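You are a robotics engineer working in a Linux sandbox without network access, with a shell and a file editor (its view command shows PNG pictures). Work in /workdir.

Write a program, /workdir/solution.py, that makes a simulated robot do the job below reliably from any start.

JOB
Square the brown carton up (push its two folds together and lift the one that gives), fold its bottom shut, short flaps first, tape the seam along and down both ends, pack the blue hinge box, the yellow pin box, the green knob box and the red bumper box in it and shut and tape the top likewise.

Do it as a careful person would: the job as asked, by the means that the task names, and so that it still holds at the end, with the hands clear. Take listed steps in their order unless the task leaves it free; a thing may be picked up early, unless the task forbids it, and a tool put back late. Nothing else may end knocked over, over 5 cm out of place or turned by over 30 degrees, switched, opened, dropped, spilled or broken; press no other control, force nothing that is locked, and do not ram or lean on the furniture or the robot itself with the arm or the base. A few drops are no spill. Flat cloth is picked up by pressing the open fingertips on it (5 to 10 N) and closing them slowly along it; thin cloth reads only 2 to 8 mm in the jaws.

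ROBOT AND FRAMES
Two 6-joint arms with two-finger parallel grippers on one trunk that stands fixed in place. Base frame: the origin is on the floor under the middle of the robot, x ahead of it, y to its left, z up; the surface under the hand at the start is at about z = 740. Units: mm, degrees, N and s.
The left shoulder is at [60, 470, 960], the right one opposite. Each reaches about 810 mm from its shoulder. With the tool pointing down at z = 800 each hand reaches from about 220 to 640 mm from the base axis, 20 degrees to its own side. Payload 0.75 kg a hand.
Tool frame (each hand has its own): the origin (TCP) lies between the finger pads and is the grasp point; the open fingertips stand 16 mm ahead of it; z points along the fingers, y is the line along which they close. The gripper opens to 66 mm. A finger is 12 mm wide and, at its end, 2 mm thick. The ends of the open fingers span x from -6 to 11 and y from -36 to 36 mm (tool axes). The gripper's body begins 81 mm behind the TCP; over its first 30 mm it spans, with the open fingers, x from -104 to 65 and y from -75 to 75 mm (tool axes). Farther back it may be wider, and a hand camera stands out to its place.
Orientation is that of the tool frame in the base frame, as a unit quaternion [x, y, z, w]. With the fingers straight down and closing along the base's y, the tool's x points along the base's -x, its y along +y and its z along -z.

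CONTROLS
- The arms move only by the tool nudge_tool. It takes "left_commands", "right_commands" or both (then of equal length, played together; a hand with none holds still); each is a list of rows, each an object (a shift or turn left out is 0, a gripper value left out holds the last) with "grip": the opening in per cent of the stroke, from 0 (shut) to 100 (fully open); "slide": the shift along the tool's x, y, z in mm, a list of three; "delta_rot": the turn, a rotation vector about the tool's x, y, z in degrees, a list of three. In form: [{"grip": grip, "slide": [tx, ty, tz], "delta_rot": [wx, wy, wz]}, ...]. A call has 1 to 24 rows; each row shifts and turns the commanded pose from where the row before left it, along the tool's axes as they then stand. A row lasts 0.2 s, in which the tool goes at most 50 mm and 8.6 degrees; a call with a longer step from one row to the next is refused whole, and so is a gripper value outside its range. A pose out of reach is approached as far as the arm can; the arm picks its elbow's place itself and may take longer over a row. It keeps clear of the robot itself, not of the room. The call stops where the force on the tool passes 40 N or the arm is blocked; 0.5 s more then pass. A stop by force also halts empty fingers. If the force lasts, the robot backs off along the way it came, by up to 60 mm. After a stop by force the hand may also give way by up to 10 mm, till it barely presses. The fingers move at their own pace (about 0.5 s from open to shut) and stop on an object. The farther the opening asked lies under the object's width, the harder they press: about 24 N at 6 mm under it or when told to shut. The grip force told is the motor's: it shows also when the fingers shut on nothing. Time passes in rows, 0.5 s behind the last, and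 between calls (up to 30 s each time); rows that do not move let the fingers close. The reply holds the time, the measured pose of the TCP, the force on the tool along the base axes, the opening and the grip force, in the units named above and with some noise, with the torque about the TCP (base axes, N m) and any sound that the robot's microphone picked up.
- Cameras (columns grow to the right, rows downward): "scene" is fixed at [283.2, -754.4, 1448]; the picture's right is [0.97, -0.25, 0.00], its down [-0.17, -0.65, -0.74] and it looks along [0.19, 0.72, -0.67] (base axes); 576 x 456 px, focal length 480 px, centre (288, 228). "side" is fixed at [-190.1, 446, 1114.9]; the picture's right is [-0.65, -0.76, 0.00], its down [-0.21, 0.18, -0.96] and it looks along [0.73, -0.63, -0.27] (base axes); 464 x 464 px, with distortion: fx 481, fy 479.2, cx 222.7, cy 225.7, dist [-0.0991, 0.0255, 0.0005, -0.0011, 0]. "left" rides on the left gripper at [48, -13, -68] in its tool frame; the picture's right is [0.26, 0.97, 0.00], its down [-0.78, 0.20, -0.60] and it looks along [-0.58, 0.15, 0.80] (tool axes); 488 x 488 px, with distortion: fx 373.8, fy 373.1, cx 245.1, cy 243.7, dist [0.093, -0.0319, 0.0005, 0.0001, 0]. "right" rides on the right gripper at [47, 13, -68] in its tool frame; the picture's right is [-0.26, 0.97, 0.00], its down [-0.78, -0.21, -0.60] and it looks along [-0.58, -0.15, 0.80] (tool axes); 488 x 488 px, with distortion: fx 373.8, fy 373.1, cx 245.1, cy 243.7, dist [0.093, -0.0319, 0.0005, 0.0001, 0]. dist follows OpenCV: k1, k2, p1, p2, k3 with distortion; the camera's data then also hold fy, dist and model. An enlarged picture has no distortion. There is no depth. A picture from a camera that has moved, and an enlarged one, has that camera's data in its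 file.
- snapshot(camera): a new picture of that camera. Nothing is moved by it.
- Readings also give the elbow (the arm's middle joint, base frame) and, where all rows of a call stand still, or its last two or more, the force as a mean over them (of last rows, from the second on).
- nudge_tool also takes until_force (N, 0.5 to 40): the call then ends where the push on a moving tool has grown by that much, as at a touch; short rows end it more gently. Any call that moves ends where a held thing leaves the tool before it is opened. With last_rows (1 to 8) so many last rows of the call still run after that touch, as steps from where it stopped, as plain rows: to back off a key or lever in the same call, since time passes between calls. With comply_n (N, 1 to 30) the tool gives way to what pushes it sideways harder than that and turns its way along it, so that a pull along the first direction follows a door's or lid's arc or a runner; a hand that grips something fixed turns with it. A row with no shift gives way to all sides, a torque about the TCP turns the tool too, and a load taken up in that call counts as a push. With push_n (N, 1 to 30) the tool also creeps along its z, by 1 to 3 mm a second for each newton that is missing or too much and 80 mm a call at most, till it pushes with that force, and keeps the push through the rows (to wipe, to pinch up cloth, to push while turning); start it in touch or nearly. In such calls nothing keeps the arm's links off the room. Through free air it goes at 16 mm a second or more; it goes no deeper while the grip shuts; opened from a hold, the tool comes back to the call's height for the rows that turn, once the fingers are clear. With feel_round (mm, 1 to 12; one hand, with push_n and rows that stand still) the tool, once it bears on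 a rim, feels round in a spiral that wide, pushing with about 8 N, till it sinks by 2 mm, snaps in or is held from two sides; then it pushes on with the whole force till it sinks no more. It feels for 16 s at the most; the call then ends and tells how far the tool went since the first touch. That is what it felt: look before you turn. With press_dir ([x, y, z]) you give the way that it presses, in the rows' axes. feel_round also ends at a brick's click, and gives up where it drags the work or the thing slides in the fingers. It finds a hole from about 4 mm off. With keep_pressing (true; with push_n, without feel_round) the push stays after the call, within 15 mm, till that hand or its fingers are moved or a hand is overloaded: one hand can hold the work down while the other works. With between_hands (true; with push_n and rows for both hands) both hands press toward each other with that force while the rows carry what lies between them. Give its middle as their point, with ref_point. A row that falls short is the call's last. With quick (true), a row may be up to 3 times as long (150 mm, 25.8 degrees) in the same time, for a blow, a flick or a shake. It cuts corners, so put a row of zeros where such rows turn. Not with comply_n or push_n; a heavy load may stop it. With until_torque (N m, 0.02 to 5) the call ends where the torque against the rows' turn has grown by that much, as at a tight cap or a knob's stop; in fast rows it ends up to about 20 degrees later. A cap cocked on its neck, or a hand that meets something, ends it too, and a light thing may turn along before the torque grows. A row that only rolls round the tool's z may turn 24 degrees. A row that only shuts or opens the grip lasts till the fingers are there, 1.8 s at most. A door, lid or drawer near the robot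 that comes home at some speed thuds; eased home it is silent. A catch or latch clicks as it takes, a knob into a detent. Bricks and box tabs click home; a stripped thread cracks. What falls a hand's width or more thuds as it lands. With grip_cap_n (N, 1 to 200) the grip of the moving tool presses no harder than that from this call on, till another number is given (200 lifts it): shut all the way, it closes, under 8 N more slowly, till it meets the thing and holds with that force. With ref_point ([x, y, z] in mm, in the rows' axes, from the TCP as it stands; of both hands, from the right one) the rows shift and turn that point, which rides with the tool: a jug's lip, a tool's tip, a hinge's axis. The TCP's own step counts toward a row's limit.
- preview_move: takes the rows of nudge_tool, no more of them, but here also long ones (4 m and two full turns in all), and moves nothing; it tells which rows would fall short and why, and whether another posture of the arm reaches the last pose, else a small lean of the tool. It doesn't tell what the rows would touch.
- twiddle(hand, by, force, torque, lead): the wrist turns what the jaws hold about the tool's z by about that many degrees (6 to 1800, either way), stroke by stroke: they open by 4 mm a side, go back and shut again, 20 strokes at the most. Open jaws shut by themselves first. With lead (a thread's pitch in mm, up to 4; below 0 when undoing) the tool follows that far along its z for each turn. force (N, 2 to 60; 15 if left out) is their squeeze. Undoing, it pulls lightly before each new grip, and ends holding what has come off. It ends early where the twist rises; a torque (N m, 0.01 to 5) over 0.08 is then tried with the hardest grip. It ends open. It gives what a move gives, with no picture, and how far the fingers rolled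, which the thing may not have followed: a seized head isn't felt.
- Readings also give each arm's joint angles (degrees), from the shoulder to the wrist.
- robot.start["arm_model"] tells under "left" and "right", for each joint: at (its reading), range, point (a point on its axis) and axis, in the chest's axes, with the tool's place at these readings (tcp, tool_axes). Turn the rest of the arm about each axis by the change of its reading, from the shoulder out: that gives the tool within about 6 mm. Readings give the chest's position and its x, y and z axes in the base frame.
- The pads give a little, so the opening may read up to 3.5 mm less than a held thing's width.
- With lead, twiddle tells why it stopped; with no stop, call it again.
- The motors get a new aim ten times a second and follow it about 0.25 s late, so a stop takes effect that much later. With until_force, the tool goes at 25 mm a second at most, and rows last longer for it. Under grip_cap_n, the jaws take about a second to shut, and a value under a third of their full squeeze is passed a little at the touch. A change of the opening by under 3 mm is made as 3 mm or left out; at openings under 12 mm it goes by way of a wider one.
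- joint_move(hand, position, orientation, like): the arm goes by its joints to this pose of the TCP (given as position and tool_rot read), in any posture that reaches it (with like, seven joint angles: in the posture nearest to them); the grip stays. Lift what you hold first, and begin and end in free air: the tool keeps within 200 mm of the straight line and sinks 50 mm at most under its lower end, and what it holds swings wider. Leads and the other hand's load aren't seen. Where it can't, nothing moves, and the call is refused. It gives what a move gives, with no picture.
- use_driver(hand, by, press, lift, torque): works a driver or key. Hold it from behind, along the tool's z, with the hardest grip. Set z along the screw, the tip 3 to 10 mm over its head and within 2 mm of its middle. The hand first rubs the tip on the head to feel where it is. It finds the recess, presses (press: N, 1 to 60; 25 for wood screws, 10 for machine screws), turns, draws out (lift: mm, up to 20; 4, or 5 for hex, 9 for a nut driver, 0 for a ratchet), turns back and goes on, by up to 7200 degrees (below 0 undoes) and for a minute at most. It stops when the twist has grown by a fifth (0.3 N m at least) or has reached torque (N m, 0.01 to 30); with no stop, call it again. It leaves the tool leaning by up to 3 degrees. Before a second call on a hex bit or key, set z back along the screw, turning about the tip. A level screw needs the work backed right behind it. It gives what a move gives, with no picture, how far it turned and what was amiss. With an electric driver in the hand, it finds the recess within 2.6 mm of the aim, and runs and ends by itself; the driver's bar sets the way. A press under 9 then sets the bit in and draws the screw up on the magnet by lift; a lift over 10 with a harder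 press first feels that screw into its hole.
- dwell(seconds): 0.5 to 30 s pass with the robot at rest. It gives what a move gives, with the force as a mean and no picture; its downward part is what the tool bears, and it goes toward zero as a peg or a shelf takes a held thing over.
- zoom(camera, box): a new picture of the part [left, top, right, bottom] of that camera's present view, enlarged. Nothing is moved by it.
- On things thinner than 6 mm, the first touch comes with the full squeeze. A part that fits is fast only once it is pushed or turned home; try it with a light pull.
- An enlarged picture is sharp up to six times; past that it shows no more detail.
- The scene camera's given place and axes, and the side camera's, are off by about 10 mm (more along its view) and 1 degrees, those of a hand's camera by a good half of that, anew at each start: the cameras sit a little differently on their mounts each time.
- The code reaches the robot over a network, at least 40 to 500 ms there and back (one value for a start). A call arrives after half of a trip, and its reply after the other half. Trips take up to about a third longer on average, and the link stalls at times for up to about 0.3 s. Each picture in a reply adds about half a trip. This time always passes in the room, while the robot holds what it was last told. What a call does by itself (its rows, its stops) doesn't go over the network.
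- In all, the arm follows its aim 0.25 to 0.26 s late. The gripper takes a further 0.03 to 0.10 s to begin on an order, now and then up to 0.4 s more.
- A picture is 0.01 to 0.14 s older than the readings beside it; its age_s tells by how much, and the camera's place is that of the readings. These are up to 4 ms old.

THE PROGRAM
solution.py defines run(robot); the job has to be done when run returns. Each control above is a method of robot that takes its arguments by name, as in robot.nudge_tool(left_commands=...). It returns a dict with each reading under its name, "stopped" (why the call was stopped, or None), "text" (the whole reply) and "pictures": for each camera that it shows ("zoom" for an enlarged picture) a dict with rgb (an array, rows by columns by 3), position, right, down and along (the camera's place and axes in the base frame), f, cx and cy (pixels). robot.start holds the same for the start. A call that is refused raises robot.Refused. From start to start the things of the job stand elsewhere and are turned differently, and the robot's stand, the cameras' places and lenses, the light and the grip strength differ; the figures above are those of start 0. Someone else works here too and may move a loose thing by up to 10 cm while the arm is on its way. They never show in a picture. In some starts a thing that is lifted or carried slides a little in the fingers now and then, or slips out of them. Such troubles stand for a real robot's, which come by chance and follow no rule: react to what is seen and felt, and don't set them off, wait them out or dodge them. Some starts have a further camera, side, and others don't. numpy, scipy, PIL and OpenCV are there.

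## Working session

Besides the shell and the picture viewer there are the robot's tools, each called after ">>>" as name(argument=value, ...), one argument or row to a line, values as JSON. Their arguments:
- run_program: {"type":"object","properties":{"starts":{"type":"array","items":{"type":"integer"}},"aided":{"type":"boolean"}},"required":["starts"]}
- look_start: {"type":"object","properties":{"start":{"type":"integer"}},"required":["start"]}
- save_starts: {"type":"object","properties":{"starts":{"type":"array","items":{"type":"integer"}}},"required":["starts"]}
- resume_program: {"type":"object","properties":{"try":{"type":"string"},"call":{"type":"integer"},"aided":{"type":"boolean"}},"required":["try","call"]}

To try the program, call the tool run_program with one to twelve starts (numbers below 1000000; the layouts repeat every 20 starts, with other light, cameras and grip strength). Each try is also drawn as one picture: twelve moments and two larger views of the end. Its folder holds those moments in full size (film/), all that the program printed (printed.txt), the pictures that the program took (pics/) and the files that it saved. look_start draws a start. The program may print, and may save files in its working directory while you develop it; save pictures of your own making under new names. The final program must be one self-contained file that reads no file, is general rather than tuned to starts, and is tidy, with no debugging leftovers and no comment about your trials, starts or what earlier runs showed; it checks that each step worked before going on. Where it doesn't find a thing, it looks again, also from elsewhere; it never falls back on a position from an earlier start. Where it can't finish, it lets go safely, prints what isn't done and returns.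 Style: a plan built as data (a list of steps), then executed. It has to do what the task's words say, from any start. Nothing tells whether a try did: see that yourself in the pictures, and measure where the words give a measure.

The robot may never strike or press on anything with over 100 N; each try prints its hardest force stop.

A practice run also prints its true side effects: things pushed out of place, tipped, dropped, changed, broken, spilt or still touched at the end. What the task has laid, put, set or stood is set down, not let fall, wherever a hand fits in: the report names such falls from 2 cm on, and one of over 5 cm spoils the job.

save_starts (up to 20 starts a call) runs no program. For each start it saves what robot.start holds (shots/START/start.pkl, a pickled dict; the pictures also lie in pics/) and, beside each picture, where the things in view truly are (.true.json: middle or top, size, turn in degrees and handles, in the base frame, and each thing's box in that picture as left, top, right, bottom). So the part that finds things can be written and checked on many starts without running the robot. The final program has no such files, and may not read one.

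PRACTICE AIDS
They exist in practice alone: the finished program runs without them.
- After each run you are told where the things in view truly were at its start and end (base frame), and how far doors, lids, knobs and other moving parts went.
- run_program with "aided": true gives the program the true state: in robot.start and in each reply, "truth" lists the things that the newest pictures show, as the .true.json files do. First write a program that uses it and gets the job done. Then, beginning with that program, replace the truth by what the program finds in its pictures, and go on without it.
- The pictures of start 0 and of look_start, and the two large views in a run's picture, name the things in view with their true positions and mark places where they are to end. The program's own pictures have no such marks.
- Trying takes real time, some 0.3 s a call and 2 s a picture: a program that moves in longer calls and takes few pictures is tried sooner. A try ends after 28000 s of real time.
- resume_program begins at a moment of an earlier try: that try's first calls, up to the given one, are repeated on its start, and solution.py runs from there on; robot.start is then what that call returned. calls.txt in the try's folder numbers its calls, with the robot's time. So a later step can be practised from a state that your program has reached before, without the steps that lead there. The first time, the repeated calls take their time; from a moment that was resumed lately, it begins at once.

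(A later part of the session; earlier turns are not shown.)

```bash
cd /workdir; for f in e17 flaps shut clamp shut2 gun; do echo "#### $f"; cat dev/$f.py; done
```

```text
#### e17
def square(rig,C0):
    U=C0.R[:,1]
    def frame(th): return C0-U*np.interp(th,(25,70),(0,100))
    A=lambda th,C:C(vec(0,-120-170*cos(th),3.5+170*sin(th)))
    R=lambda th,C:chisel(A(th,C),U,70)
    Ls=[];Rs=[]
    for th in(2,2.1,4,7,10,15,20,25,32,40,48,55,62,70,80,90,97):
        C=frame(th); F=np.interp(th,(2,2.1,10,25,50),(4,18,18,10,7)); f=F*unit(C(vec(0,120,3.5))-A(th,C))-Z*np.interp(th,(70,90),(0,3))
        Ls.append(chisel(C(vec(0,121,1.5)),-U,np.interp(th,(40,70),(66,42)),2).pushing(-(f@U)*U-2*Z)); Rs.append(R(th,C).pushing(f))
    rig.move_both({'left':Ls,'right':Rs},step=6); tell(rig)
    L=rig.aimed('left')
    rig.move('right',R(97,C).pushing(-8*Z+2*U))
    rig.move('left',L+U*10,L+U*40+Z*60,L+U*150+Z*150)
    rig.move('right',*[R(th,C).pushing(-np.interp(th,(97,125),(8,5))*Z+np.interp(th,(97,125),(2,0))*U) for th in np.linspace(97,134,9)],step=10); tell(rig)
    rig.wait(4); tell(rig)
    rig.move('right',*[R(th,C).pushing(-np.interp(th,(88,135),(0,5))*Z) for th in np.linspace(134,88,10)],R(88,C)+Z*10-U*30,R(88,C)+Z*60-U*100,step=10); tell(rig)
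def clamp(K,side,at,pitch,gap,force,camera):
    camera=camera*side
    inward=-side*X; R=axes(inward*cos(pitch)+camera*Z*sin(pitch),x=camera*Z)
    return (K@tip(side*X*(123.5+gap)+at,R)).pushing(K.R@inward*force)
def run(robot):
    rig=restore(robot,'019_start17/a')
    square(rig,Pose((383,-160,740),rz(-1)))
    K,th=true_carton(rig,True); say_carton(rig)
    S={'left':1,'right':-1}; at=vec(0,22,0)
    rig.grip('left',66)
    goal=Pose((385,-170,740+136),np.column_stack([Y,X,-Z]))
    path=[K+Z*40]+[Pose((K+Z*85).toward(goal+Z*35,a).p,K.toward(goal,a).R) for a in(0.2,0.5,0.8,1)]+[goal+Z*8]
    q={h:rig.arms[h].posture([clamp(K,s,at,0,40,0,1)+Z*120]+[clamp(k,s,at,0,0,6,1) for k in [K]+path],rig.joints(h)) for h,s in S.items()}; print(q,[rig.joints(h) for h in HANDS])
    rig.move('left',rig.aimed('left')+Z*120)
    rig.swing(q)
    rig.move_both({h:[clamp(K,s,at,0,25,0,1)] for h,s in S.items()})
    rig.move_both({h:[clamp(K,s,at,0,0,0,1),clamp(K,s,at,0,0,6,1)] for h,s in S.items()},step=6); tell(rig); say_carton(rig)
    rig.move_both({h:[clamp(k,s,at,0,0,6,1) for k in path] for h,s in S.items()},step=15,swing=5); tell(rig); say_carton(rig)
    rig.move_both({h:[clamp(goal-Z*1,s,at,0,0,6,1),clamp(goal,s,at,0,0,0,1),clamp(goal,s,at,0,30,0,1)] for h,s in S.items()},step=4); tell(rig); say_carton(rig)
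    print([rig.joints(h) for h in HANDS])
    shot(rig,'scene','s1',(400,-200,880),300)
    checkpoint(rig,'a')
#### flaps
def fingertip(p,z,x,finger=0,width=66):
    R=axes(z,x=x); return Pose(p-R@vec(3,finger*(width/2+1),16),R)
def on_flap(out,phi,r,gap=0):
    n=out*cos(phi)+Z*sin(phi); long=abs(out[1])>0.5
    return out*(86.7 if long else 121.7)+Z*(50.6 if long else 47)+r*(Z*cos(phi)-out*sin(phi))+(2+gap)*n,n
def down(heading,pitch): return unit(heading)*cos(pitch)-Z*sin(pitch)
def short_push(U,s,phi,F=0,gap=0):
    p,n=on_flap(s*X,phi,np.interp(phi,(0,90),(65,55)),gap)
    return (U@fingertip(p,down(-s*X,np.interp(phi,(0,135),(40,64))),Z)).pushing(-F*U.R@n)
def far_push(U,phi,F=0,gap=0,side=0):
    p,n=on_flap(-Y,phi,66,gap)
    return (U@fingertip(p+X*60,down(-X*0.8+Y,np.interp(phi,(0,90),(35,45))),Z)).pushing(U.R@(-F*n+side*Y))
def near_push(U,phi,F=0,gap=0):
    p,n=on_flap(Y,phi,np.interp(phi,(30,90),(64,53)),gap)
    return (U@fingertip(p-X*45,-Z,X,-1)).pushing(-F*U.R@n)
def wedge(U,z,tw=10): return U@fingertip(vec(0,31,47+z),down(-Y,84),rz(tw)@-Y)
def hold(U,x,z=0,F=0,pitch=40): return (U@fingertip(vec(x,0,52.5+z),down(-X,pitch),Z)).pushing(-F*Z)
def pin(U,z=0,F=0,fx=0): return (U@fingertip(vec(10,-66,52.5+z),down(-X*cos(65)+Y*sin(65),33),Z)).pushing(U.R@vec(fx,0,-F))
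def grasp_ends(U,s,z,gap=0,F=0,pitch=55): return (U@fingertip(vec(s*(128+gap),0,z),down(-s*X,pitch),-Z)).pushing(-s*F*U.R[:,0])
SIDE={'left':1,'right':-1}
def furnish(rig,U=None,half=(126,91,136)):
    rig.blocks.update(table=span((255,-900,0),(1100,400,740)),platform=span((-400,-330,0),(185,330,840)),leaflet=(Pose((615,-230,740),ry(18))+ry(18)@vec(60,0,140),vec(60,240,145)),
      gun=span((300,-650,740),(640,-470,800)),boxes=span((350,10,740),(530,240,792)))
    if U is not None: rig.blocks['carton']=(U,vec(*half))
def shift(rig,U,V,z=20,lift=8,F=5):
    path=[U+Z*lift]+[U.toward(V,a)+Z*lift for a in np.linspace(0,1,7)[1:]]
    for h,s in SIDE.items():
        rig.grip(h,66); rig.travel(h,grasp_ends(U,s,z,30),*[grasp_ends(k,s,z) for k in path])
    tell(rig,'ready',HANDS)
    rig.move_both({h:[grasp_ends(U,s,z,3),grasp_ends(U,s,z,0,F)] for h,s in SIDE.items()},step=6); say_carton(rig)
    rig.move_both({h:[grasp_ends(k,s,z,0,F) for k in path[:2]] for h,s in SIDE.items()},step=12,swing=4); say_carton(rig)
    rig.move_both({h:[grasp_ends(k,s,z,0,F) for k in path[2:]+[V]] for h,s in SIDE.items()},step=12,swing=4); tell(rig,'put',HANDS)
    rig.move_both({h:[grasp_ends(V,s,z),grasp_ends(V,s,z,30)] for h,s in SIDE.items()},step=5)
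#### shut
def shorts(rig):
    U=upright(true_carton(rig)[0]); furnish(rig,U)
    for h in HANDS: rig.grip(h,0)
    P={h:[short_push(U,s,0,0,25)]+[short_push(U,s,f,4*min(1,f/50)) for f in np.linspace(0,124,14)] for h,s in SIDE.items()}
    for h in HANDS: rig.travel(h,*P[h])
    rig.move_both(P,step=8); rig.wait(4); tell(rig,'short',HANDS)
    rig.move_both({h:[short_push(U,s,f) for f in (105,85,60)]+[short_push(U,s,60).back(90)] for h,s in SIDE.items()},step=12); tell(rig,'',HANDS)
def shut(rig):
    U=upright(true_carton(rig)[0]); furnish(rig,U); rig.grip('right',58); rig.grip('left',0)
    N=[far_push(U,0,0,25)]+[far_push(U,f,7*min(1,f/12)) for f in np.linspace(0,90,13)]
    tw=max((0,5,-5,10,-10,15,-15),key=lambda t:min(6,rig.arms['right'].room([wedge(U,130,t),wedge(U,-19,t)]))); W=lambda z:wedge(U,z,tw); print('twist',tw)
    rig.travel('left',*N); rig.travel('right',W(130),W(-19))
    rig.move('right',W(35)); rig.move('right',W(5),W(-19).pushing(-5*Z),step=5); tell(rig,'wedge',HANDS)
    rig.move('left',*N[1:],far_push(U,90,12),step=6); tell(rig,'far',HANDS)
    rig.move('right',W(20),W(130),step=15); tell(rig,'',HANDS)
    V=upright(true_carton(rig)[0])
    furnish(rig,V-Z*42,(126,91,95)); rig.blocks['flap']=(V+V.R@vec(0,87,90),vec(120,3,46))
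    A=np.linspace(0,90,13); F=[near_push(V,0,0,20)+Z*60,near_push(V,0,0,20)]+[near_push(V,f,7*min(1,f/12)) for f in A]+[near_push(V,90,14)]
    B=[far_push(U,90,20,0,-0.7*min(0,f.force@V.R[:,1])) for f in F]
    rig.grip('right',66); rig.travel('right',*F); rig.move('left',B[0],step=5)
    rig.move_both({'right':F[1:7],'left':B[1:7]},step=7); tell(rig,'near30',HANDS)
    rig.move_both({'right':F[7:],'left':B[7:]},step=7); tell(rig,'near',HANDS); print(V.inv()(F[-1](vec(3,0,16))))
    del rig.blocks['flap']
    rig.move('left',far_push(U,90),far_push(U,90,0,30).back(30),step=8); rig.grip('left',66)
    U=upright(true_carton(rig)[0])
    rig.travel('left',hold(U,90,35),hold(U,85)); rig.move('left',hold(U,85,8),hold(U,85),hold(U,85,0,16),step=6)
    rig.move('right',near_push(V,90),near_push(V,90,0,50),step=10); tell(rig,'held',HANDS); say_carton(rig)
def pinch(U,z=0,cam=1): return U@Pose((0,86.7,128+z),axes(-Z,x=cam*X))
def drag(rig,U,V):
    furnish(rig,U); path=[U.toward(V,a) for a in np.linspace(0,1,7)]
    cam=max((1,-1),key=lambda c:rig.arms['right'].room([pinch(k,0,c) for k in path]))
    rig.grip('right',40); rig.travel('right',pinch(U,60,cam),*[pinch(k,0,cam) for k in path])
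    rig.move('right',pinch(U,0,cam),step=12); print('grip',rig.grip('right',0,grip_cap_n=14)); say_carton(rig)
    rig.move('right',*[pinch(k,2,cam) for k in path],pinch(V,0,cam),step=10,swing=4); tell(rig,'dragged'); say_carton(rig)
    rig.grip('right',40,grip_cap_n=200); rig.move('right',pinch(V,60,cam),step=15); say_carton(rig)
#### clamp
def clamp(K,s,at,roll,pitch,gap=0,F=0,width=66):
    """hand on the end wall at x=s*123.5; roll 0 = camera toward -z of K; pitch about the finger line."""
    R=rx(roll)@axes(down(-s*X,pitch),x=-Z)
    edge=3-5*np.clip(pitch/12,-1,1)
    return (K@Pose(vec(s*(123.5+gap),*at)-R@vec(edge,0,16),R)).pushing(-s*F*K.R[:,0])
def carry(rig,path,at,hold,F=6):
    """hold: hand -> (roll, pitches along the path)"""
    P={h:[clamp(K,SIDE[h],at,r,p,0,F) for K,p in zip(path,ps)] for h,(r,ps) in hold.items()}
    A={h:clamp(path[0],SIDE[h],at,r,ps[0],25) for h,(r,ps) in hold.items()}
    B={h:clamp(path[-1],SIDE[h],at,r,ps[-1],25) for h,(r,ps) in hold.items()}
    for h in HANDS: rig.grip(h,66); rig.travel(h,A[h],*P[h],B[h])
    tell(rig,'ready',HANDS)
    rig.move_both({h:[P[h][0].pushing(0*Z),P[h][0]] for h in HANDS},step=6); say_carton(rig)
    rig.move_both({h:P[h][1:-2] for h in HANDS},step=15,swing=5); tell(rig,'air',HANDS); say_carton(rig,str(path[-3].p))
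    rig.move_both({h:P[h][-2:-1] for h in HANDS},step=15,swing=5); say_carton(rig,str(path[-2].p))
    rig.move_both({h:[P[h][-1],P[h][-1].pushing(0*Z),B[h]] for h in HANDS},step=4); tell(rig,'put',HANDS); say_carton(rig)
#### shut2
def wedge(U,z,y=22,tilt=0): return U@fingertip(vec(0,y,z),down(-Y,90-tilt),Y)
def far_push(U,phi,F=0,gap=0,side=0,steep=0):
    p,n=on_flap(-Y,phi,np.interp(phi,(50,90),(72,55)),gap)
    return (U@fingertip(p+X*55,down(-X*0.9+Y,np.interp(phi,(0,90),(33,42))),Z)).pushing(U.R@(-F*on_flap(-Y,min(90,phi+steep),0)[1]+side*Y))
def near_push(U,phi,F=0,gap=0):
    p,n=on_flap(Y,phi,np.interp(phi,(35,90),(75,53)),gap)
    return (U@fingertip(p-X*45,-Z,X,-1)).pushing(-F*U.R@on_flap(Y,min(90,phi+18),0)[1])
def fork(U,phi,r=38):
    p,n=on_flap(Y,phi,r,-2)
    return U@fingertip(p-X*45,vec(0,sin(phi),-cos(phi)),X)
def say(rig,tag,U,hands=HANDS):
    tell(rig,tag,hands); K=upright(true_carton(rig)[0])
    if 'dry' not in globals(): print('      ',*[f"{h[0]} {K.inv()(rig.pose(h)((3,0,16))).round()} f{(K.R.T@force(rig,h)).round()}" for h in hands],'K',U.inv()(K.p),'%.1f'%wrap(K.yaw-U.yaw),true_carton(rig)[1])

def fold(rig,hand,U,out,push,upto,F=7.,tipat=(3,0,16),other=None,phi=0.):
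    for i in range(8):
        goal=min(phi+15,upto+4)
        path=[push(f,F*min(1,f/10)) for f in np.linspace(phi,goal,4)[1:]]
        paths={hand:path}
        if other: paths[other[0]]=[other[1](p.force) for p in path]
        rig.move_both(paths,step=7)
        p=U.inv()(rig.pose(hand)(tipat)); now=atan2(86.7+2-p@out,p[2]-50.6)
        if 'dry' in globals(): now=goal
        else: print(f'     fold goal {goal:.0f} now {now:.0f} r {np.hypot(86.7-p@out,p[2]-50.6):.0f} F {F:.1f}',end=' '); print(*[f"{''.join(w[0] for w in n.split()[:2])}{t['now']:.0f}" for n,t in sorted(things(rig).items()) if 'now' in t and 'flap' in n and 2<abs(t['now'])],U.inv()(true_carton(rig)[0].p))
        if now>=upto-3: return now
        F=float(np.clip(F+np.clip((goal-now-2)*0.15,-1,1.5),4,13))
        phi=max(now,0)
    raise Failed('flap')
def shut1(rig,entry=56):
    U=upright(true_carton(rig)[0]); furnish(rig,U); rig.grip('right',36); rig.grip('left',0)
    N=[far_push(U,0,0,25)]+[far_push(U,f,6*min(1,f/15)) for f in np.linspace(0,90,13)]
    rig.travel('left',*N); rig.travel('right',wedge(U,175,6,4),wedge(U,20))
    rig.move('right',wedge(U,90,10,4)); rig.move('right',wedge(U,entry,11,4),step=10); rig.grip('right',66); say(rig,'in',U)
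    rig.move('right',wedge(U,42,11,4).pushing(-3*Z),wedge(U,33,11,4).pushing(-3*Z),step=5); say(rig,'down',U); rig.grip('right',rig.width('right')+3); say(rig,'wedge',U); checkpoint(rig,'w')
    return U
def shut(rig,U):
    rig.move('left',far_push(U,0),step=8)
    phi=fold(rig,'left',U,-Y,lambda f,F:far_push(U,f,F),48)
    rig.move('left',far_push(U,phi,5,steep=20),step=5); say(rig,'rest',U)
    rig.grip('right',40); rig.move('right',wedge(U,45,14,4),wedge(U,175,14,4),step=15); say(rig,'out',U)
    fold(rig,'left',U,-Y,lambda f,F:far_push(U,f,F,steep=20),86,8,phi=phi)
    rig.move('left',far_push(U,90,14),step=6); say(rig,'flat',U); checkpoint(rig,'f')

VEE=axes((-0.71,0.36,-0.6),y=vec(0,0.857,0.515))
def far_push(U,phi,F=0,gap=0,side=0,steep=0):
    p,n=on_flap(-Y,phi,np.interp(phi,(45,90),(72,56)),gap)
    return (U@Pose(p+X*55-VEE@vec(3,34,16),VEE)).pushing(U.R@(-F*on_flap(-Y,min(90,phi+steep),0)[1]+side*Y))
def brief(rig,U):
    if 'dry' not in globals(): print(*[f"{''.join(w[0] for w in n.split()[:2])}{t['now']:.0f}" for n,t in sorted(things(rig).items()) if 'now' in t and 'flap' in n and 2<abs(t['now'])],U.inv()(true_carton(rig)[0].p))
def shut(rig,U):
    rig.grip('left',66); N=[far_push(U,0,0,25)]+[far_push(U,f) for f in np.linspace(0,90,7)]
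    rig.travel('left',*N); rig.move('left',far_push(U,0),step=8)
    phi=fold(rig,'left',U,-Y,lambda f,F:far_push(U,f,F),48,tipat=(3,34,16))
    rig.move('left',far_push(U,phi,5,steep=20),step=5)
    rig.grip('right',40); rig.move('right',wedge(U,45,14,4),wedge(U,175,14,4),step=15); say(rig,'out',U)
    fold(rig,'left',U,-Y,lambda f,F:far_push(U,f,F,steep=20),82,8,phi=phi,tipat=(3,34,16))
    rig.move('left',far_push(U,90,11,0,1),step=6); say(rig,'flat',U); checkpoint(rig,'f')
def near(rig,U):
    def felt():
        dy=U.inv()(rig.pose('left')((3,-34,16)))[1]+90.5
        print('   felt %.1f'%dy,end=' '); return U+U.R[:,1]*dy
    V=felt()
    furnish(rig,V-Z*42,(126,91,95)); rig.blocks['flap']=(V+V.R@vec(0,87,90),vec(120,3,46))
    F=[near_push(V,0,0,22)+Z*50,near_push(V,0,0,22)]+[near_push(V,f) for f in np.linspace(0,90,7)]
    rig.grip('right',66); rig.travel('right',*F); rig.move('right',*F[1:3],step=10)
    phi,force=0,6.
    for i in range(12):
        goal=min(phi+15,90); path=[near_push(V,f,force*min(1,f/10)) for f in np.linspace(phi,goal,4)[1:]]
        rig.move_both({'right':path,'left':[far_push(U,90,11,0,1.5-p.force@U.R[:,1]) for p in path]},step=7)
        V=felt(); p=V.inv()(rig.pose('right')((3,-34,16))); phi=atan2(88.7-p[1],p[2]-50.6)
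        if 'dry' in globals(): phi=goal
        print(f'goal {goal:.0f} now {phi:.0f} r {np.hypot(86.7-p[1],p[2]-50.6):.0f} F {force:.1f}',end=' '); brief(rig,U)
        if phi>=80: break
        force=float(np.clip(force+np.clip((goal-phi-3)*0.1,-1,1),5,11)); phi=max(phi,0)
    rig.move_both({'right':[near_push(V,90,16)],'left':[far_push(U,90,8,0,1)]},step=5); say(rig,'near',U); V=felt()
    del rig.blocks['flap']
    rig.move('left',far_push(V,90),far_push(V,90,0,25)-V.R[:,1]*20,far_push(V,90,0,60)-V.R[:,1]*20,step=10); say(rig,'free',U)
    rig.travel("left",hold(V,50,35),hold(V,45)); rig.move("left",hold(V,45,8),hold(V,45),hold(V,45,0,18),step=6)
    rig.move('right',near_push(V,90),near_push(V,90,0,50),step=10); say(rig,'held',U); say_carton(rig)
#### gun
ROLLER=vec(141.5,-51,0)
GUN_COM=vec(30,0,0)
GUN_BALLS=np.array([(36,13.5,0,62),(143.5,-46.5,0,30),(95,-25,0,40),(-100,-15,0,25),(-140,-15,0,25)])
def gun_hold(phi,u=-42): return Pose((u,-15,0),axes(vec(cos(phi),0,-sin(abs(phi))),x=vec(-1,0,-1)*np.sign(phi)))
def raised(G,H,i,yaw=0,back=1.0):
    P=G.turned(G.R[:,1]*i,G(vec(153,0,-29))); d=(G(H.p)-P(H.p))*(1,1,0)*back
    P=P+d; return P.turned(Z*yaw,P(H.p))
LASTHOLD=[gun_hold(70).inv()]
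def true_hold(rig,h='right'):
    t=things(rig).get('red tape gun')
    if t is None or 'dry' in globals(): return LASTHOLD[0]
    P=rig.pose(h).inv(); c=P(t['centre']); d=c-P(t['handles'][0])
    w=-unit(np.cross(d,Y)); u=turn(-w*atan2(17,93.4))@unit(d)
    LASTHOLD[0]=Pose(c,np.column_stack([u,np.cross(w,u),w])); return LASTHOLD[0]
def say_gun(rig,U=None):
    if 'dry' in globals(): return
    g=true_hold(rig).inv(); G=rig.pose('right')@g.inv(); s=''
    if U is not None: u=U.R.T@G.R[:,0]; s=f'inU {U.inv()(G(ROLLER))} lean {atan2(-u[0],-u[2]):.1f} side {np.degrees(np.arcsin(u[1])):.1f}'
    print('     hold',g.p,'phi %.1f'%atan2(-g.R[2,2],g.R[0,2]),'twist %.1f'%np.degrees(np.arcsin(g.R[0,1])),s or G(ROLLER),'' if 'red tape gun' in things(rig) else 'STALE')
def roll(rig,U,x,z,lean,F=(0,0)):
    H=true_hold(rig); rig.point['right']=H(ROLLER)
    return (gun_pose(U(vec(x,0,52.4+z)),U.R[:,0],lean)@H.inv()).pushing(U.R@vec(F[0],0,F[1]))
def roll(rig,U,H,x,z,lean,F=(0,0),K=90.):
    rig.point['right']=H(ROLLER); f=U.R@vec(F[0],0,F[1])
    G=gun_pose(U(vec(x,0,52.4+z)),U.R[:,0],lean); T=G@H.inv()
    tq=(np.cross(G(ROLLER)-T.p,f)+np.cross(G(GUN_COM)-T.p,3.5*Z))@G.R[:,2]
    return T.turned(G.R[:,2]*tq/K,T.p).pushing(f)
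def tell(rig,tag='',hands=('right',),U=None):
    T=things(rig); s=f'#{rig.robot.n} {tag}'
    for h in hands: s+=f" {h[0].upper()} e{(rig.pose(h).p-rig.aimed(h).p).round().astype(int).tolist()} f{np.round(force(rig,h)).astype(int).tolist()} w{rig.width(h):.1f}"
    if 'carton' in T: t=T['carton']; s+=f" | {[int(v) for v in t['centre']]} y{t.get('yaw')} t{t.get('tilt')}"
    s+=' '+' '.join(f"{''.join(w[0] for w in n.split()[:2])}{t['now']:.0f}" for n,t in sorted(T.items()) if 'now' in t and 'flap' in n and 5<abs(t['now']) and abs(t['now']-90)>0.6)
    if 'dry' in globals(): print(tag,*[f'{h[0]}{rig.joints(h).round().astype(int).tolist()} m{dry.low[h]:.0f} c{CL[h]:.0f} s{SG[h]:.0f}' for h in HANDS if dry.low[h]<99]); [d.update({h:99 for h in HANDS}) for d in(CL,SG,dry.low)]
    else: print(s.replace(', ',','),end='' if U else '\n'); U and say_gun(rig,U)
```

```bash
cd /workdir; for f in tape pack e43 e44 e45 off; do echo "#### $f"; cat dev/$f.py; done
```

```text
#### tape
def hang(p,psi,H):
    R=axes(vec(cos(psi),sin(psi),0),x=-Z); return Pose(p-R@H.p,R)
def gun_way(G,H,U,t):
    W=[raised(G,H,i,t*i/70) for i in (0,10,20,30,40,48,55,62,70)]
    psi=G.yaw+t; end=U.yaw+90-360*(t<0); p0=W[-1](H.p)+Z*60; p1=gun_pose(U(vec(-175,0,0)),U.R[:,0],-12)(H.p)
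    A=[hang(p0+(p1-p0)*s,psi+(end-psi)*(s*.9+.1),H) for s in np.linspace(0,1,7)]
    return W,A
def take_gun(rig,G,U,H):
    furnish(rig,U-Z*42,(126,91,95))
    t=max((100,70,40,-100,-70),key=lambda t:rig.arms['right'].room([p@H for p in sum(gun_way(G,H,U,t),[])])); W,A=gun_way(G,H,U,t); P=[p@H for p in W]
    rig.grip('right',50); rig.travel('right',P[0].back(90),*P,*[a@H for a in A]); rig.move('right',P[0].back(30)); rig.settle(['right'])
    rig.move('right',P[0],step=10); rig.grip('right',0); rig.wait(); tell(rig,'grip'); say_gun(rig)
    rig.load['right']=(2.0,np.zeros(3))
    rig.move('right',*P[1:],step=12,swing=4); tell(rig,'raised'); say_gun(rig)
    rig.load['right']=(3.5,H.inv()(GUN_COM)); del rig.blocks['gun']
    rig.held['right']=[np.c_[H.inv()(GUN_BALLS[:,:3]),GUN_BALLS[:,3]]]
    rig.move('right',*[a@H for a in A],step=20,swing=6); tell(rig,'there',U=U)
    return t
def pin(U,z=0,F=0,fx=0,x=80): return (U@fingertip(vec(x,-66,52.5+z),down(-X*cos(55)+Y*sin(55),30),Z)).pushing(U.R@vec(fx,0,-F))
def tape1(rig,U):
    H=true_hold(rig); r=lambda *a:roll(rig,U,H,*a); L=-12
    A=rig.aimed('left')
    rig.move('right',r(-150,-55,L),r(-135.5,-55,L),step=8)
    rig.move_both({'right':[r(-135.5,-55,L,(6.5,0))],'left':[A.pushing(A.force-3*U.R[:,0])]},step=3); tell(rig,'wall',U=U)
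    rig.move('right',r(-135.5,0,L,(6.5,0)),step=6); tell(rig,'wall',HANDS,U=U)
    if 'dry' not in globals(): U=U+U.R[:,0]*(U.inv()(rig.pose('right')(true_hold(rig)(ROLLER)))[0]+135.5); A=A+U.R[:,0]*((rig.pose('left').p-A.p)@U.R[:,0]); say_carton(rig); print(U.p)
    rig.move_both({'right':[r(-137,4,L),r(-139,25,L),r(-130,35,L),r(-112,30,L)],'left':[A]*4},step=8); tell(rig,'edge',U=U)
    H=true_hold(rig)
    rig.move('right',r(-112,12,L),r(-112,12,L,(1,-9)),step=4); tell(rig,'land',U=U)
    rig.move('right',r(-45,12,L,(2,-9)),step=8); tell(rig,'top',U=U); shot(rig,'left','h1'); checkpoint(rig,'t'); return U
def tape2(rig,U):
    H=true_hold(rig); r=lambda *a:roll(rig,U,H,*a); L=-12
    A=rig.aimed('left')
    rig.move('left',A.pushing(0*Z),A+Z*25,step=8); tell(rig,'free',U=U); rig.grip('left',0)
    rig.travel('left',pin(U,30),pin(U)); rig.move('left',pin(U,5),pin(U),pin(U,0,14),step=6); tell(rig,'pin',HANDS,U=U); say_carton(rig)
    rig.move('right',r(30,12,L,(2,-9)),step=8); tell(rig,'top',U=U)
    rig.move('right',r(114,12,L,(2,-9)),step=8); tell(rig,'top',U=U); checkpoint(rig,'e')
def tape3(rig,U):
    H=true_hold(rig); r=lambda *a:roll(rig,U,H,*a)
    rig.move('right',r(116,14,-12),r(122,24,10),r(140,22,40),r(146,-4,60),step=10,swing=5); tell(rig,'edge',U=U)
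    H=true_hold(rig)
    rig.move_both({'right':[r(135.5,-6,60),r(135.5,-6,60,(-7,0))],'left':[pin(U,0,16),pin(U,0,18,3)]},step=3); tell(rig,'wall',U=U)
    rig.move('right',r(135.5,-35,60,(-7,0)),step=6); tell(rig,'wall',U=U)
    rig.move('right',r(135.5,-62,60,(-7,0)),step=6); tell(rig,'wall',U=U); checkpoint(rig,'d')
    for lean,x in((45,136),(35,140),(25,146)):
        rig.move('right',r(x,-62,lean,(-5,0)),step=6,swing=3); tell(rig,'cut',U=U)
    rig.move_both({'right':[r(146,-62,25),r(200,-62,25)],'left':[pin(U,0,12)]*2},step=10); tell(rig,'off',U=U)
    shot(rig,'side','s2',U(vec(100,0,20)),130); shot(rig,'scene','s3',U(vec(0,0,20)),180)
def rest_hold(rig):
    H=true_hold(rig); v=H.R[:,1]; w=H.R[:,2]; s=np.sign(v[1])
    return H.turned(np.degrees(np.cross(v,s*Y)),np.zeros(3))
def tape3(rig,U):
    H=rest_hold(rig); r=lambda *a:roll(rig,U,H,*a)
    rig.move('right',r(116,14,-12),r(124,28,5),r(150,24,35),r(158,-18,60),step=10,swing=5); tell(rig,'edge',U=U)
    H=rest_hold(rig)
    rig.move_both({'right':[r(130,-18,60),r(130,-18,60,(-6,0))],'left':[pin(U,0,16),pin(U,0,18,3)]},step=4); tell(rig,'wall',HANDS,U=U)
    rig.move('right',r(130,-38,60,(-6,0)),step=6); tell(rig,'wall',U=U)
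    rig.move('right',r(130,-58,60,(-6,0)),step=6); tell(rig,'wall',HANDS,U=U); say_carton(rig); checkpoint(rig,'d')
def cut(rig,U):
    H=rest_hold(rig); r=lambda *a:roll(rig,U,H,*a)
    rig.move('right',r(134,-58,45,(-4,0)),r(138,-58,32,(-4,0)),step=6,swing=3); tell(rig,'cut',U=U)
    rig.move_both({'right':[r(146,-58,30),r(180,-50,25),r(180,40,10)],'left':[pin(U,0,12)]*3},step=15); tell(rig,'off',U=U)
    rig.move('left',pin(U),pin(U,40),step=10); rig.go('left',PARKED['left'])
def put_gun(rig,G,U):
    H=rest_hold(rig); r=lambda *a:roll(rig,U,H,*a)
    rig.move('right',r(100,50,0),r(-100,50,-12),r(-175,50,-12)); H=rest_hold(rig).inv()
    t=max((100,70,40,-100,-70),key=lambda t:rig.arms['right'].room([p@H for p in sum(gun_way(G,H,U,t),[])])); W,A=gun_way(G,H,U,t)
    rig.move('right',*[a@H for a in A[::-1]],step=25,swing=6); rig.point['right']=np.zeros(3)
    rig.move('right',(W[-1]+Z*15)@H,W[-1]@H,step=10); tell(rig,'head'); say_gun(rig)
    rig.load['right']=(2.0,np.zeros(3)); rig.held['right']=[]
    rig.move('right',*[w@H for w in W[::-1]],step=12,swing=4); tell(rig,'down'); say_gun(rig)
    rig.load['right']=(0,np.zeros(3)); rig.move('right',W[0]@H); rig.grip('right',50); rig.move('right',(W[0]@H).back(90),step=15)
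    if 'dry' not in globals(): print(things(rig).get('red tape gun'))
def tip_over(rig,A,lie):
    furnish(rig,A); at=(46,25); hold={'left':-30,'right':-30}
    path=[A,A+Z*20]+[Pose(np.r_[(A.p+(lie.p-A.p)*s)[:2],z],rz(A.yaw+(lie.yaw-A.yaw)*s)@rx(a)) for s,z,a in((.7,900,0),(1,915,30),(1,900,60),(1,850,88))]+[lie]
    ps=np.interp(np.arange(len(path)),(1,2,4,5),(18,0,0,12)); F=10
    P={h:[clamp(K,s,at,hold[h],p,0,F) for K,p in zip(path,ps)] for h,s in SIDE.items()}
    a={h:clamp(A,s,at,hold[h],ps[0],18) for h,s in SIDE.items()}; b={h:clamp(lie,s,at,hold[h],ps[-1],20) for h,s in SIDE.items()}
    for h in HANDS: rig.grip(h,46); rig.travel(h,a[h]+Z*30,a[h],*P[h],b[h])
    rig.move_both({h:[a[h]] for h in HANDS}); tell(rig,'ready',HANDS)
    rig.move_both({h:[P[h][0].pushing(0*Z),P[h][0]] for h in HANDS},step=5); say_carton(rig)
    rig.move_both({h:P[h][1:3] for h in HANDS},step=12,swing=4); tell(rig,'air',HANDS); say_carton(rig,str(path[2].p))
    rig.move_both({h:P[h][3:-1] for h in HANDS},step=15,swing=5); tell(rig,'air',HANDS); say_carton(rig,str(path[-2].p))
    rig.move_both({h:[P[h][-1],P[h][-1].pushing(0*Z),b[h]] for h in HANDS},step=4); tell(rig,'put',HANDS); say_carton(rig)
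    rig.move_both({h:[b[h]+Z*80] for h in HANDS})
def raise_up(rig,lie,V):
    """lie: z toward the opening, y down"""
    furnish(rig,lie); best=[]
    for cam,diag,bend in itertools.product((1,-1),(0,20,40,-20),(0,15)):
        P=[]
        for s in np.linspace(0,1,9):
            a=90*(1-s); K=Pose(np.r_[(lie.p+(V.p-lie.p)*s)[:2],740+88.5*sin(a)+54*cos(a)],rz(lie.yaw+(V.yaw-lie.yaw)*s)@rx(-a))
            P.append(K@Pose((0,-86.7,50.6),rx(bend*(1-s)))@Pose((0,0,76),ry(-diag)@axes(-Z,x=cam*X)))
        best.append((min(25,rig.arms['right'].room([P[0].back(50)]+P))-0.1*bend-0.1*abs(diag),cam,diag,bend,P))
    s,cam,diag,bend,P=max(best,key=lambda b:b[0]); print(s,cam,diag,bend)
    rig.grip('right',66); rig.travel('right',P[0].back(50),*P)
    rig.move('right',P[0],step=10); print('grip',rig.grip('right',0,grip_cap_n=20)); tell(rig,'pinch'); say_carton(rig)
    for i in(1,3,5,7): rig.move('right',*P[i:i+2],step=12,swing=4); tell(rig,'up'); say_carton(rig)
    rig.grip('right',40,grip_cap_n=200); rig.move('right',P[-1].back(60),step=15); say_carton(rig)
import itertools
#### pack
BOXES={'blue hinge box':((95,50,40),30,-32),'green knob box':((80,45,40),28,32),'yellow pin box':((70,45,30),-62,32),'red bumper box':((70,45,25),-62,-32)}
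def box_hold(size,cam,lean): return fingertip(vec(0,0,max(7,size[2]-20)),vec(-sin(lean),0,-cos(lean)),cam*X)
def true_box(rig,name,dry_pose=None):
    if 'dry' in globals() and dry_pose is not None: return dry_pose
    t=things(rig).get(name)
    if t is None: return dry_pose
    return Pose(t['centre'][:2]+[t['foot_top_z'][0]],rz(t['yaw']))
def facing(B,d): return B if B.R[:,0]@d>0 else B@Pose(R=rz(180))
def take(rig,hand,B,size,way,holds):
    H=max(holds,key=lambda H:min(20,rig.arms[hand].room([k@H for k in [B+Z*70,B]+way]))-holds.index(H)*0.5)
    rig.grip(hand,min(66,size[1]+18)); rig.travel(hand,(B+Z*70)@H,*[k@H for k in [B]+way]); rig.move(hand,(B+Z*35)@H); rig.settle([hand],1.5)
    rig.move(hand,B@H,step=10); w=rig.grip(hand,0,grip_cap_n=14); return H
def say_box(rig,name,U):
    t=things(rig).get(name)
    if 'dry' not in globals() and t: print('     ',name,U.inv()(t['centre']),'yaw %.0f'%wrap(t['yaw']-U.yaw),'tilt',t['tilt'],'foot',t['foot_top_z'][0])
def pack(rig,U):
    furnish(rig,U); spot=U@Pose((228,-60,740-U.p[2]))
    for name,(size,x,y) in BOXES.items():
        B=facing(true_box(rig,name),Y); way=[B+Z*65,spot+Z*75,spot+Z*20,spot]
        H=take(rig,'left',B,size,way,[box_hold(size,c,l) for l in(15,25,35) for c in(1,)]); tell(rig,'took',('left',))
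        rig.move('left',*[k@H for k in way[:-1]],step=25); rig.move('left',spot@H,step=6); say_box(rig,name,U)
        rig.grip('left',size[1]+16,grip_cap_n=200); rig.move('left',(spot+Z*80)@H); rig.go('left',PARKED['left']); say_box(rig,name,U)
        B=facing(true_box(rig,name,spot),U.R[:,0]); floor=-43.5; tilt=14*np.sign(y); lean=-11*np.sign(x)
        at=lambda y,z,t:U@Pose((x,y,floor+z+size[1]/2*abs(sin(t))),rx(t))
        way=[B+Z*215,at(0,205,0),at(0,62,0),at(y,44,tilt),at(y,0,tilt)]
        H=take(rig,'right',B,size,way,[box_hold(size,-1,lean)]); tell(rig,'took')
        rig.move('right',*[k@H for k in way[:2]]); rig.move('right',at(0,120,0)@H); rig.settle(['right'],1.5)
        rig.move('right',*[k@H for k in way[2:]],step=10,swing=4); tell(rig,'in'); say_box(rig,name,U)
        rig.grip('right',size[1]+8,grip_cap_n=200); rig.move('right',*[k@H for k in way[:1:-1]],way[1]@H,step=15,swing=5); tell(rig,'out'); say_box(rig,name,U)
        if 'dry' not in globals(): U=upright(true_carton(rig)[0])
        rig.go('right',PARKED['right'])
def wedge_in(rig,U,a):
    d=(121.7-85.5*sin(a)-34.5)/0.445+2; entry=47+85.5*cos(a)-d; end=45-d; print('rest',a,'entry',entry,'end',end)
    rig.grip('right',36); rig.travel('right',wedge(U,175,6,4),wedge(U,20))
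    rig.move('right',wedge(U,100,10,4)); rig.move('right',wedge(U,entry,11,4),step=10); rig.grip('right',66); say(rig,'in',U)
    rig.move('right',wedge(U,end+9,11,4).pushing(-3*Z),wedge(U,end,11,4).pushing(-3*Z),step=5); say(rig,'down',U); rig.grip('right',rig.width('right')+3); say(rig,'wedge',U); checkpoint(rig,'w')
#### e43
def run(robot):
    rig=restore(robot,'068_start17/d'); DRYK[0]=Pose((379,-189,876),rz(131)); U=Pose((376.8,-187.9,876.3),rz(131))
    H=gun_hold(-45); LASTHOLD[0]=H.inv()
    cut(rig,U); put_gun(rig,Pose((470,-550,769),rz(10)),U); rig.go('right',PARKED['right']); checkpoint(rig,'p')
    shot(rig,'scene','s3',U(vec(100,0,20)),130); shot(rig,'side','s2',U(vec(0,0,20)),180)
    U=upright(true_carton(rig)[0]); lie=Pose((440,-230,828.6),rz(105)@rx(90))
    tip_over(rig,U,lie); rig.go('left',PARKED['left']); checkpoint(rig,'l')
    K=true_carton(rig)[0]; lie=Pose(lie.p if 'dry' in globals() else K.p,rz(105 if 'dry' in globals() else upright(K).yaw)@rx(-90))
    raise_up(rig,lie,Pose((400,-215,794),rz(130))); checkpoint(rig,'u')
#### e44
def run(robot):
    rig=restore(robot,'070_start17/u'); U=upright(true_carton(rig)[0]); rig.move('right',rig.aimed('right')+Z*50); rig.go('right',PARKED['right'])
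    pack(rig,U); checkpoint(rig,'k'); shot(rig,'scene','s1',U.p,200)
#### e45
def run(robot):
    rig=restore(robot,'071_start17/k'); DRYK[0]=Pose((407,-214,792.3),rz(129.4))
    shorts(rig); checkpoint(rig,'s'); U=upright(true_carton(rig)[0]); furnish(rig,U); del rig.blocks['boxes']
    T=things(rig); a=67 if 'dry' in globals() else np.mean([T[n]['now'] for n in('left top flap','right top flap') if n in T])
    wedge_in(rig,U,a); shut(rig,U); near(rig,U); checkpoint(rig,'a'); U=upright(true_carton(rig)[0])
    H=gun_hold(-45); LASTHOLD[0]=H.inv()
    take_gun(rig,Pose((478,-556,769),rz(10)),U,H); checkpoint(rig,'g')
    U=tape1(rig,U); tape2(rig,U); tape3(rig,U); cut(rig,U); put_gun(rig,Pose((470,-550,769),rz(10)),U); rig.go('right',PARKED['right']); checkpoint(rig,'p'); shot(rig,'scene','s3',U.p,200); shot(rig,'side','s2',U.p,200)
#### off
import glob,sys
for f in sorted(glob.glob('/workdir/src/[0-8]*.py'))+['/workdir/dev/devtools.py']: exec(compile(open(f).read(),f,'exec'))
class FakeRobot:
    Refused=Exception
    def __init__(s,n): s.start=pickle.load(open(f'/workdir/shots/{n%20}/start.pkl','rb'))
def off_rig(n):
    rig=Rig(FakeRobot(n)); f=f'/workdir/cal/{n}.pk'
    if os.path.exists(f):
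        for h,(z,p,R) in pickle.load(open(f,'rb')).items(): rig.arms[h].zero=z; rig.arms[h].mount=Pose(p,R)
    return rig
def ortho(v,z,x0,x1,y0,y1,res=1.0,grid=50,F=None):
    xs=np.arange(x1,x0,-res); ys=np.arange(y1,y0,-res)
    P=np.stack([*np.meshgrid(xs,ys,indexing='ij'),np.full((len(xs),len(ys)),z)],-1)
    u=v.pixels(P if F is None else F(P)).astype(np.float32); im=cv2.remap(v.rgb,u[...,0],u[...,1],cv2.INTER_CUBIC)
    if grid:
        for x in range(-(-x0//grid)*grid,x1,grid):
            r=int((x1-x)/res); im[min(r,len(xs)-1),::3]=(0,255,255); cv2.putText(im,str(x),(0,r),0,.35,(255,255,255))
        for y in range(-(-y0//grid)*grid,y1,grid):
            c=int((y1-y)/res); im[::3,min(c,len(ys)-1)]=(0,255,255); cv2.putText(im,str(y),(c,10),0,.35,(255,255,255))
    return im
def show(ims,cols=None,name='a'):
    cols=cols or len(ims); h=max(i.shape[0] for i in ims); w=max(i.shape[1] for i in ims)
    M=np.zeros((h*(-(-len(ims)//cols)),w*cols,3),np.uint8)
    for k,i in enumerate(ims): M[k//cols*h:k//cols*h+i.shape[0],k%cols*w:k%cols*w+i.shape[1]]=i
    Image.fromarray(M).save(f'/workdir/tmp/{name}.png')
```

```bash
cd /workdir; grep -l "753" dev/e*.py; cat runs/019_start17/printed.txt | head -30; ls runs/019_start17; cat dev/e10.py | head -40; python3 - <<'E'
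import json
t=json.load(open('/workdir/shots/3/pics/000_scene.true.json'))
print(json.dumps(t)[:3500])
E
```

```text
dev/e10.py
dev/e7.py
dev/e8.py
#7  L[296,406,1058] e[0,-1,0] F[3,0,0] w66 R[443,-236,769] e[0,-1,0] F[-2,-1,13] w66 | carton [440,-150,742] y-90.0 t0 rw2
#8  L[296,406,1058] e[0,-1,0] F[2,0,0] w66 R[381,-247,769] e[-2,-2,0] F[8,2,4] w66 | carton [387,-160,742] y-92.0 t0 rw2
#9  L[296,406,1058] e[0,-1,0] F[2,0,0] w66 R[380,-246,870] e[-2,2,1] F[-1,0,-5] w66 | carton [386,-160,742] y-92.0 t0 rw2
#12  L[393,-27,758] e[-1,0,2] F[-6,6,4] w0 R[378,-430,778] e[-1,1,2] F[1,1,4] w66 | carton [386,-160,742] y-92.0 t0 rw2
#16  L[393,-27,758] e[0,-1,1] F[-4,3,3] w0 R[379,-432,776] e[1,-1,0] F[3,-1,-4] w66 | carton [386,-160,742] y-92.0 t0 rw2
    tips [390.2 -31.7 743. ] [ 376.3 -458.2  749.5]
CHECKPOINT a 17
#18 th2 F5 L[393,-34,759] e[-1,0,2] F[-8,16,5] w0 R[380,-423,777] e[1,0,1] F[4,-6,-5] w66 | carton [386,-162,742] y-92.0 t0 rw2
    tips [389.5 -38.6 743.7] [ 376.8 -449.9  750. ] [ 375.9 -449.7  749.4]
#19 th5 F5 L[393,-34,759] e[-1,0,2] F[-8,16,5] w0 R[379,-423,786] e[1,-1,1] F[1,-6,-5] w66 | carton [386,-162,745] y-92.0 t1 rw2
    tips [389.6 -38.8 743.7] [ 376.3 -449.8  759.6] [ 375.9 -449.2  758.3]
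#20 th5 F7.5 L[393,-34,759] e[-1,0,2] F[-8,20,6] w0 R[379,-423,786] e[1,-1,1] F[2,-8,-4] w66 | carton [386,-162,745] y-92.0 t1 rw2
    tips [389.7 -39.  743.8] [ 376.5 -449.8  759.7] [ 375.9 -449.2  758.3]
#21 th5 F10 L[393,-34,759] e[0,0,2] F[-9,22,6] w0 R[380,-423,787] e[1,-1,2] F[-2,-9,-3] w66 | carton [386,-162,742] y-92.0 t0 rw5
    tips [390.1 -39.1 743.8] [ 376.8 -449.8  759.9] [ 375.9 -449.2  758.3]
#22 th8 F8.0 L[393,-35,759] e[0,0,2] F[-5,16,6] w0 R[380,-423,795] e[2,-2,1] F[-2,-11,-4] w66 | carton [387,-163,744] y-92.0 t1 rw6
    tips [390.1 -39.6 743.8] [ 377.4 -449.7  768.4] [ 375.9 -448.2  767.2]
#23 th14 F8 L[393,-35,759] e[0,-1,2] F[-4,16,7] w0 R[382,-422,812] e[3,-4,1] F[-2,-10,-5] w66 | carton [387,-163,747] y-91.0 t2 rw8
    tips [390.  -39.8 743.4] [ 379.7 -448.4  785.6] [ 376.1 -444.8  784.6]
#24 th25 F6 L[393,-35,759] e[0,0,2] F[-7,15,5] w0 R[383,-410,845] e[4,-2,2] F[0,-7,-4] w66 | carton [387,-163,743] y-91.0 t1 rw24
    tips [390.  -39.4 743.2] [ 380.3 -436.2  817.8] [ 376.4 -433.9  815.3]
#25 th40 F5 L[394,-35,758] e[0,0,1] F[-4,10,3] w0 R[383,-385,882] e[3,-1,2] F[-1,-7,-3] w66 | carton [388,-164,742] y-91.0 t0 rw41
    tips [390.4 -39.5 742.9] [ 380.7 -411.6  855.2] [ 377.3 -410.1  852.8]
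#26 th55 F5 L[394,-35,758] e[0,0,1] F[-4,10,2] w0 R[384,-349,914] e[3,2,4] F[0,-6,-1] w66 | carton [388,-165,742] y-91.0 t0 rw58
    tips [390.4 -39.5 742.4] [ 381.4 -374.9  886.9] [ 378.4 -377.4  882.8]
#27 th65 F4 L[394,-36,757] e[0,-1,1] F[1,4,2] w0 R[384,-323,928] e[2,2,4] F[-1,-4,-2] w66 | carton [388,-167,742] y-91.0 t0 rw68
    tips [390.4 -40.5 742. ] [ 381.7 -349.5  901.1] [ 379.3 -351.7  897.6]
#30  L[395,117,955] e[-3,1,-2] F[7,-6,0] w0 R[384,-322,928] e[1,3,4] F[-3,-2,-1] w66 | carton [388,-114,742] y-91.0 t0 rw15
#31 th75 L[395,117,955] e[-4,2,-2] F[7,-6,-1] w0 R[383,-299,931] e[0,-1,-3] F[-6,-3,-2] w66 | carton [388,-114,742] y-91.0 t0 rw15
#32 th90 L[395,117,955] e[-4,2,-2] F[7,-6,-1] w0 R[385,-254,937] e[0,0,-3] F[-6,-4,-2] w66 | carton [388,-114,742] y-91.0 t0 rw15
a.ck
b.ck
calls.txt
film
film.png
log.pk
pics
printed.txt
r0.pkl
r0.png
s1.pkl
s1.png
s2.pkl
s2.png
solution.py
def chisel(p,heading,pitch,width=66):
    d=unit(heading); z=d*cos(pitch)-Z*sin(pitch); R=axes(z,x=-X)
    s=np.sign(R[2,1]); 
    return Pose(vec(*p)-R@vec(3,-s*(width/2+1),16),R)
def lowtip(rig,h,width=66):
    P=rig.pose(h); s=np.sign(P.R[2,1]); return P(vec(3,-s*(width/2+1),16))
def run(robot):
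    rig=dev_rig(robot)
    rig.swing(PARKED); shot(rig,'right','r0')
    P=tip((440,-235,753),axes(-Z,y=Y))
    rig.swing({'right':rig.arms['right'].joints(P+Z*100)}); rig.move('right',P+Z*10); rig.move('right',P,P.pushing(-8*Z),step=5); tell(rig)
    d=vec(-60,-10,0)
    rig.move('right',(P+d).pushing(-8*Z+4*unit(d)),step=15); tell(rig)
    rig.move('right',rig.pose('right')+Z*100); tell(rig)
    rig.grip('left',0)
    c=things(rig)['carton']; C=Pose(np.r_[c['centre'][:2],740],rz(c['yaw']+90)); U=C.R[:,1]
    A=lambda th:C(vec(0,-120-170*cos(th),3.5+170*sin(th)))
    L=chisel(C(vec(0,121,1.5)),-U,66,2); R=lambda th:chisel(A(th),U,70)
    rig.swing({'left':rig.arms['left'].joints(L+Z*150),'right':rig.arms['right'].joints(R(2)+Z*150)})
    rig.move_both({'left':[L+Z*15+U*8,L+U*8],'right':[R(2)+Z*15-U*8,R(2)-U*8]},step=15); tell(rig)
    rig.settle(['right']); tell(rig); print('    tips',lowtip(rig,'left',2),lowtip(rig,'right'))
    checkpoint(rig,'a')
    def go(th,F,left=True):
        d=unit(C(vec(0,120,3.5))-A(th)); f=F*d
        ok=rig.move_both({'left':[L.pushing(-(f@U)*U-2*Z)],'right':[R(th).pushing(f)]},step=5); tell(rig,f'th{th} F{F}'); print('    tips',lowtip(rig,'left',2),lowtip(rig,'right'),A(th))
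        return ok
    go(2,5); go(5,5)
    for F in(7.5,10,12.5,15,18,21,24):
        go(5,F)
        if things(rig)['right wall']['now']>4: break
    else: return
    for th,F in((8,F*.8),(14,8),(25,6),(40,5),(55,5),(65,4)): go(th,F)
    shot(rig,'scene','s1',(400,-200,820),300)
    rig.move('right',R(65).pushing(-4*Z+2*U)); 
    rig.move('left',L+U*25+Z*10,L+U*150+Z*200); tell(rig)
    for th in(75,90): rig.move('right',R(th).pushing(-4*Z),step=8); tell(rig,f'th{th}')
    checkpoint(rig,'b')
    rig.move('right',R(90)+Z*30-U*30,step=8); tell(rig,'free'); rig.wait(3); tell(rig,'free')
    shot(rig,'scene','s2',(400,-200,820),300)
{"time_s": 0.0, "things": [{"name": "brown carton", "centre": [427.0, -151.0, 742.0], "size": [240.0, 101.0, 4.0], "yaw": -87.0, "tilt": 0, "foot_top_z": [740.0, 743.0]}, {"name": "blue hinge box", "centre": [378.0, 180.0, 769.0], "size": [95.0, 50.0, 40.0], "yaw": -83.0, "tilt": 0, "foot_top_z": [749.0, 789.0], "box": [315, 132, 337, 169]}, {"name": "brown carton inside", "top": [382.0, -153.0, 828.0], "size": [228.0, 158.0], "yaw": -87.0}, {"name": "yellow pin box", "centre": [392.0, 66.0, 764.0], "size": [70.0, 45.0, 30.0], "yaw": -83.0, "tilt": 0, "foot_top_z": [749.0, 779.0], "box": [313, 170, 333, 200]}, {"name": "green knob box", "centre": [467.0, 191.0, 769.0], "size": [80.0, 45.0, 40.0], "yaw": -83.0, "tilt": 0, "foot_top_z": [749.0, 789.0], "box": [351, 136, 371, 169]}, {"name": "red bumper box", "centre": [481.0, 76.0, 761.0], "size": [70.0, 45.0, 25.0], "yaw": -83.0, "tilt": 0, "foot_top_z": [749.0, 774.0], "box": [350, 174, 370, 203]}, {"name": "spares board", "centre": [429.0, 131.0, 744.0], "size": [230.0, 170.0, 9.0], "yaw": -83.0, "tilt": 0, "foot_top_z": [740.0, 749.0], "box": [305, 140, 376, 212]}, {"name": "brown carton left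 bottom flap", "centre": [336.0, -120.0, 749.0], "handles": [[302.0, -149.0, 750.0]], "moves": "turns", "axis": [0.05, -1.0, 0.03], "pivot": [379.0, -118.0, 749.0], "now": 0.0, "shut_open": [90.0, 0.0], "box": [258, 216, 308, 281]}, {"name": "brown carton front bottom flap", "centre": [333.0, -155.0, 742.0], "handles": [[297.0, -118.0, 742.0]], "moves": "turns", "axis": [-0.05, 1.0, 0.0], "pivot": [376.0, -153.0, 742.0], "now": 0.0, "shut_open": [90.0, 0.0], "box": [256, 217, 295, 282]}, {"name": "brown carton left wall", "centre": [425.0, -116.0, 749.0], "moves": "turns", "axis": [-1.0, -0.05, 0.0], "pivot": [429.0, -201.0, 750.0], "now": 2.0, "shut_open": [90.0, 0.0], "box": [297, 220, 349, 287]}, {"name": "brown carton back bottom flap", "centre": [341.0, -325.0, 752.0], "handles": [[308.0, -365.0, 752.0]], "moves": "turns", "axis": [0.05, -1.0, 0.0], "pivot": [384.0, -323.0, 752.0], "now": 0.0, "shut_open": [90.0, 0.0], "box": [228, 277, 295, 396]}, {"name": "brown carton left top flap", "centre": [515.0, -112.0, 749.0], "handles": [[550.0, -110.0, 749.0]], "moves": "turns", "axis": [-0.05, 1.0, -0.03], "pivot": [472.0, -113.0, 749.0], "now": 0.0, "shut_open": [90.0, 0.0], "box": [341, 226, 386, 293]}, {"name": "brown carton back wall", "centre": [435.0, -320.0, 752.0], "moves": "turns", "axis": [-1.0, -0.05, 0.0], "pivot": [440.0, -440.0, 750.0], "now": 178.0, "shut_open": [90.0, 0.0], "box": [273, 281, 344, 408]}, {"name": "brown carton front top flap", "centre": [521.0, -146.0, 742.0], "handles": [[555.0, -145.0, 742.0]], "moves": "turns", "axis": [0.05, -1.0, 0.0], "pivot": [478.0, -148.0, 742.0], "now": 0.0, "shut_open": [90.0, 0.0], "box": [343, 231, 387, 295]}, {"name": "brown carton right bottom flap", "centre": [347.0, -360.0, 745.0], "handles": [[311.0, -334.0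, 744.0]], "moves": "turns", "axis": [-0.05, 1.0, -0.03], "pivot": [390.0, -358.0, 745.0], "now": -0.0, "shut_open": [90.0, 0.0]}, {"name": "brown carton back top flap", "centre": [528.0, -316.0, 752.0], "handles": [[563.0, -315.0, 752.0]], "moves": "turns", "axis": [-0.05, 1.0, 0.0], "pivot": [485.0, -318.0, 752.0], "now": 0.0, "shut_open": [90.0, 0.0], "box": [330, 289, 385, 414]}]}
```

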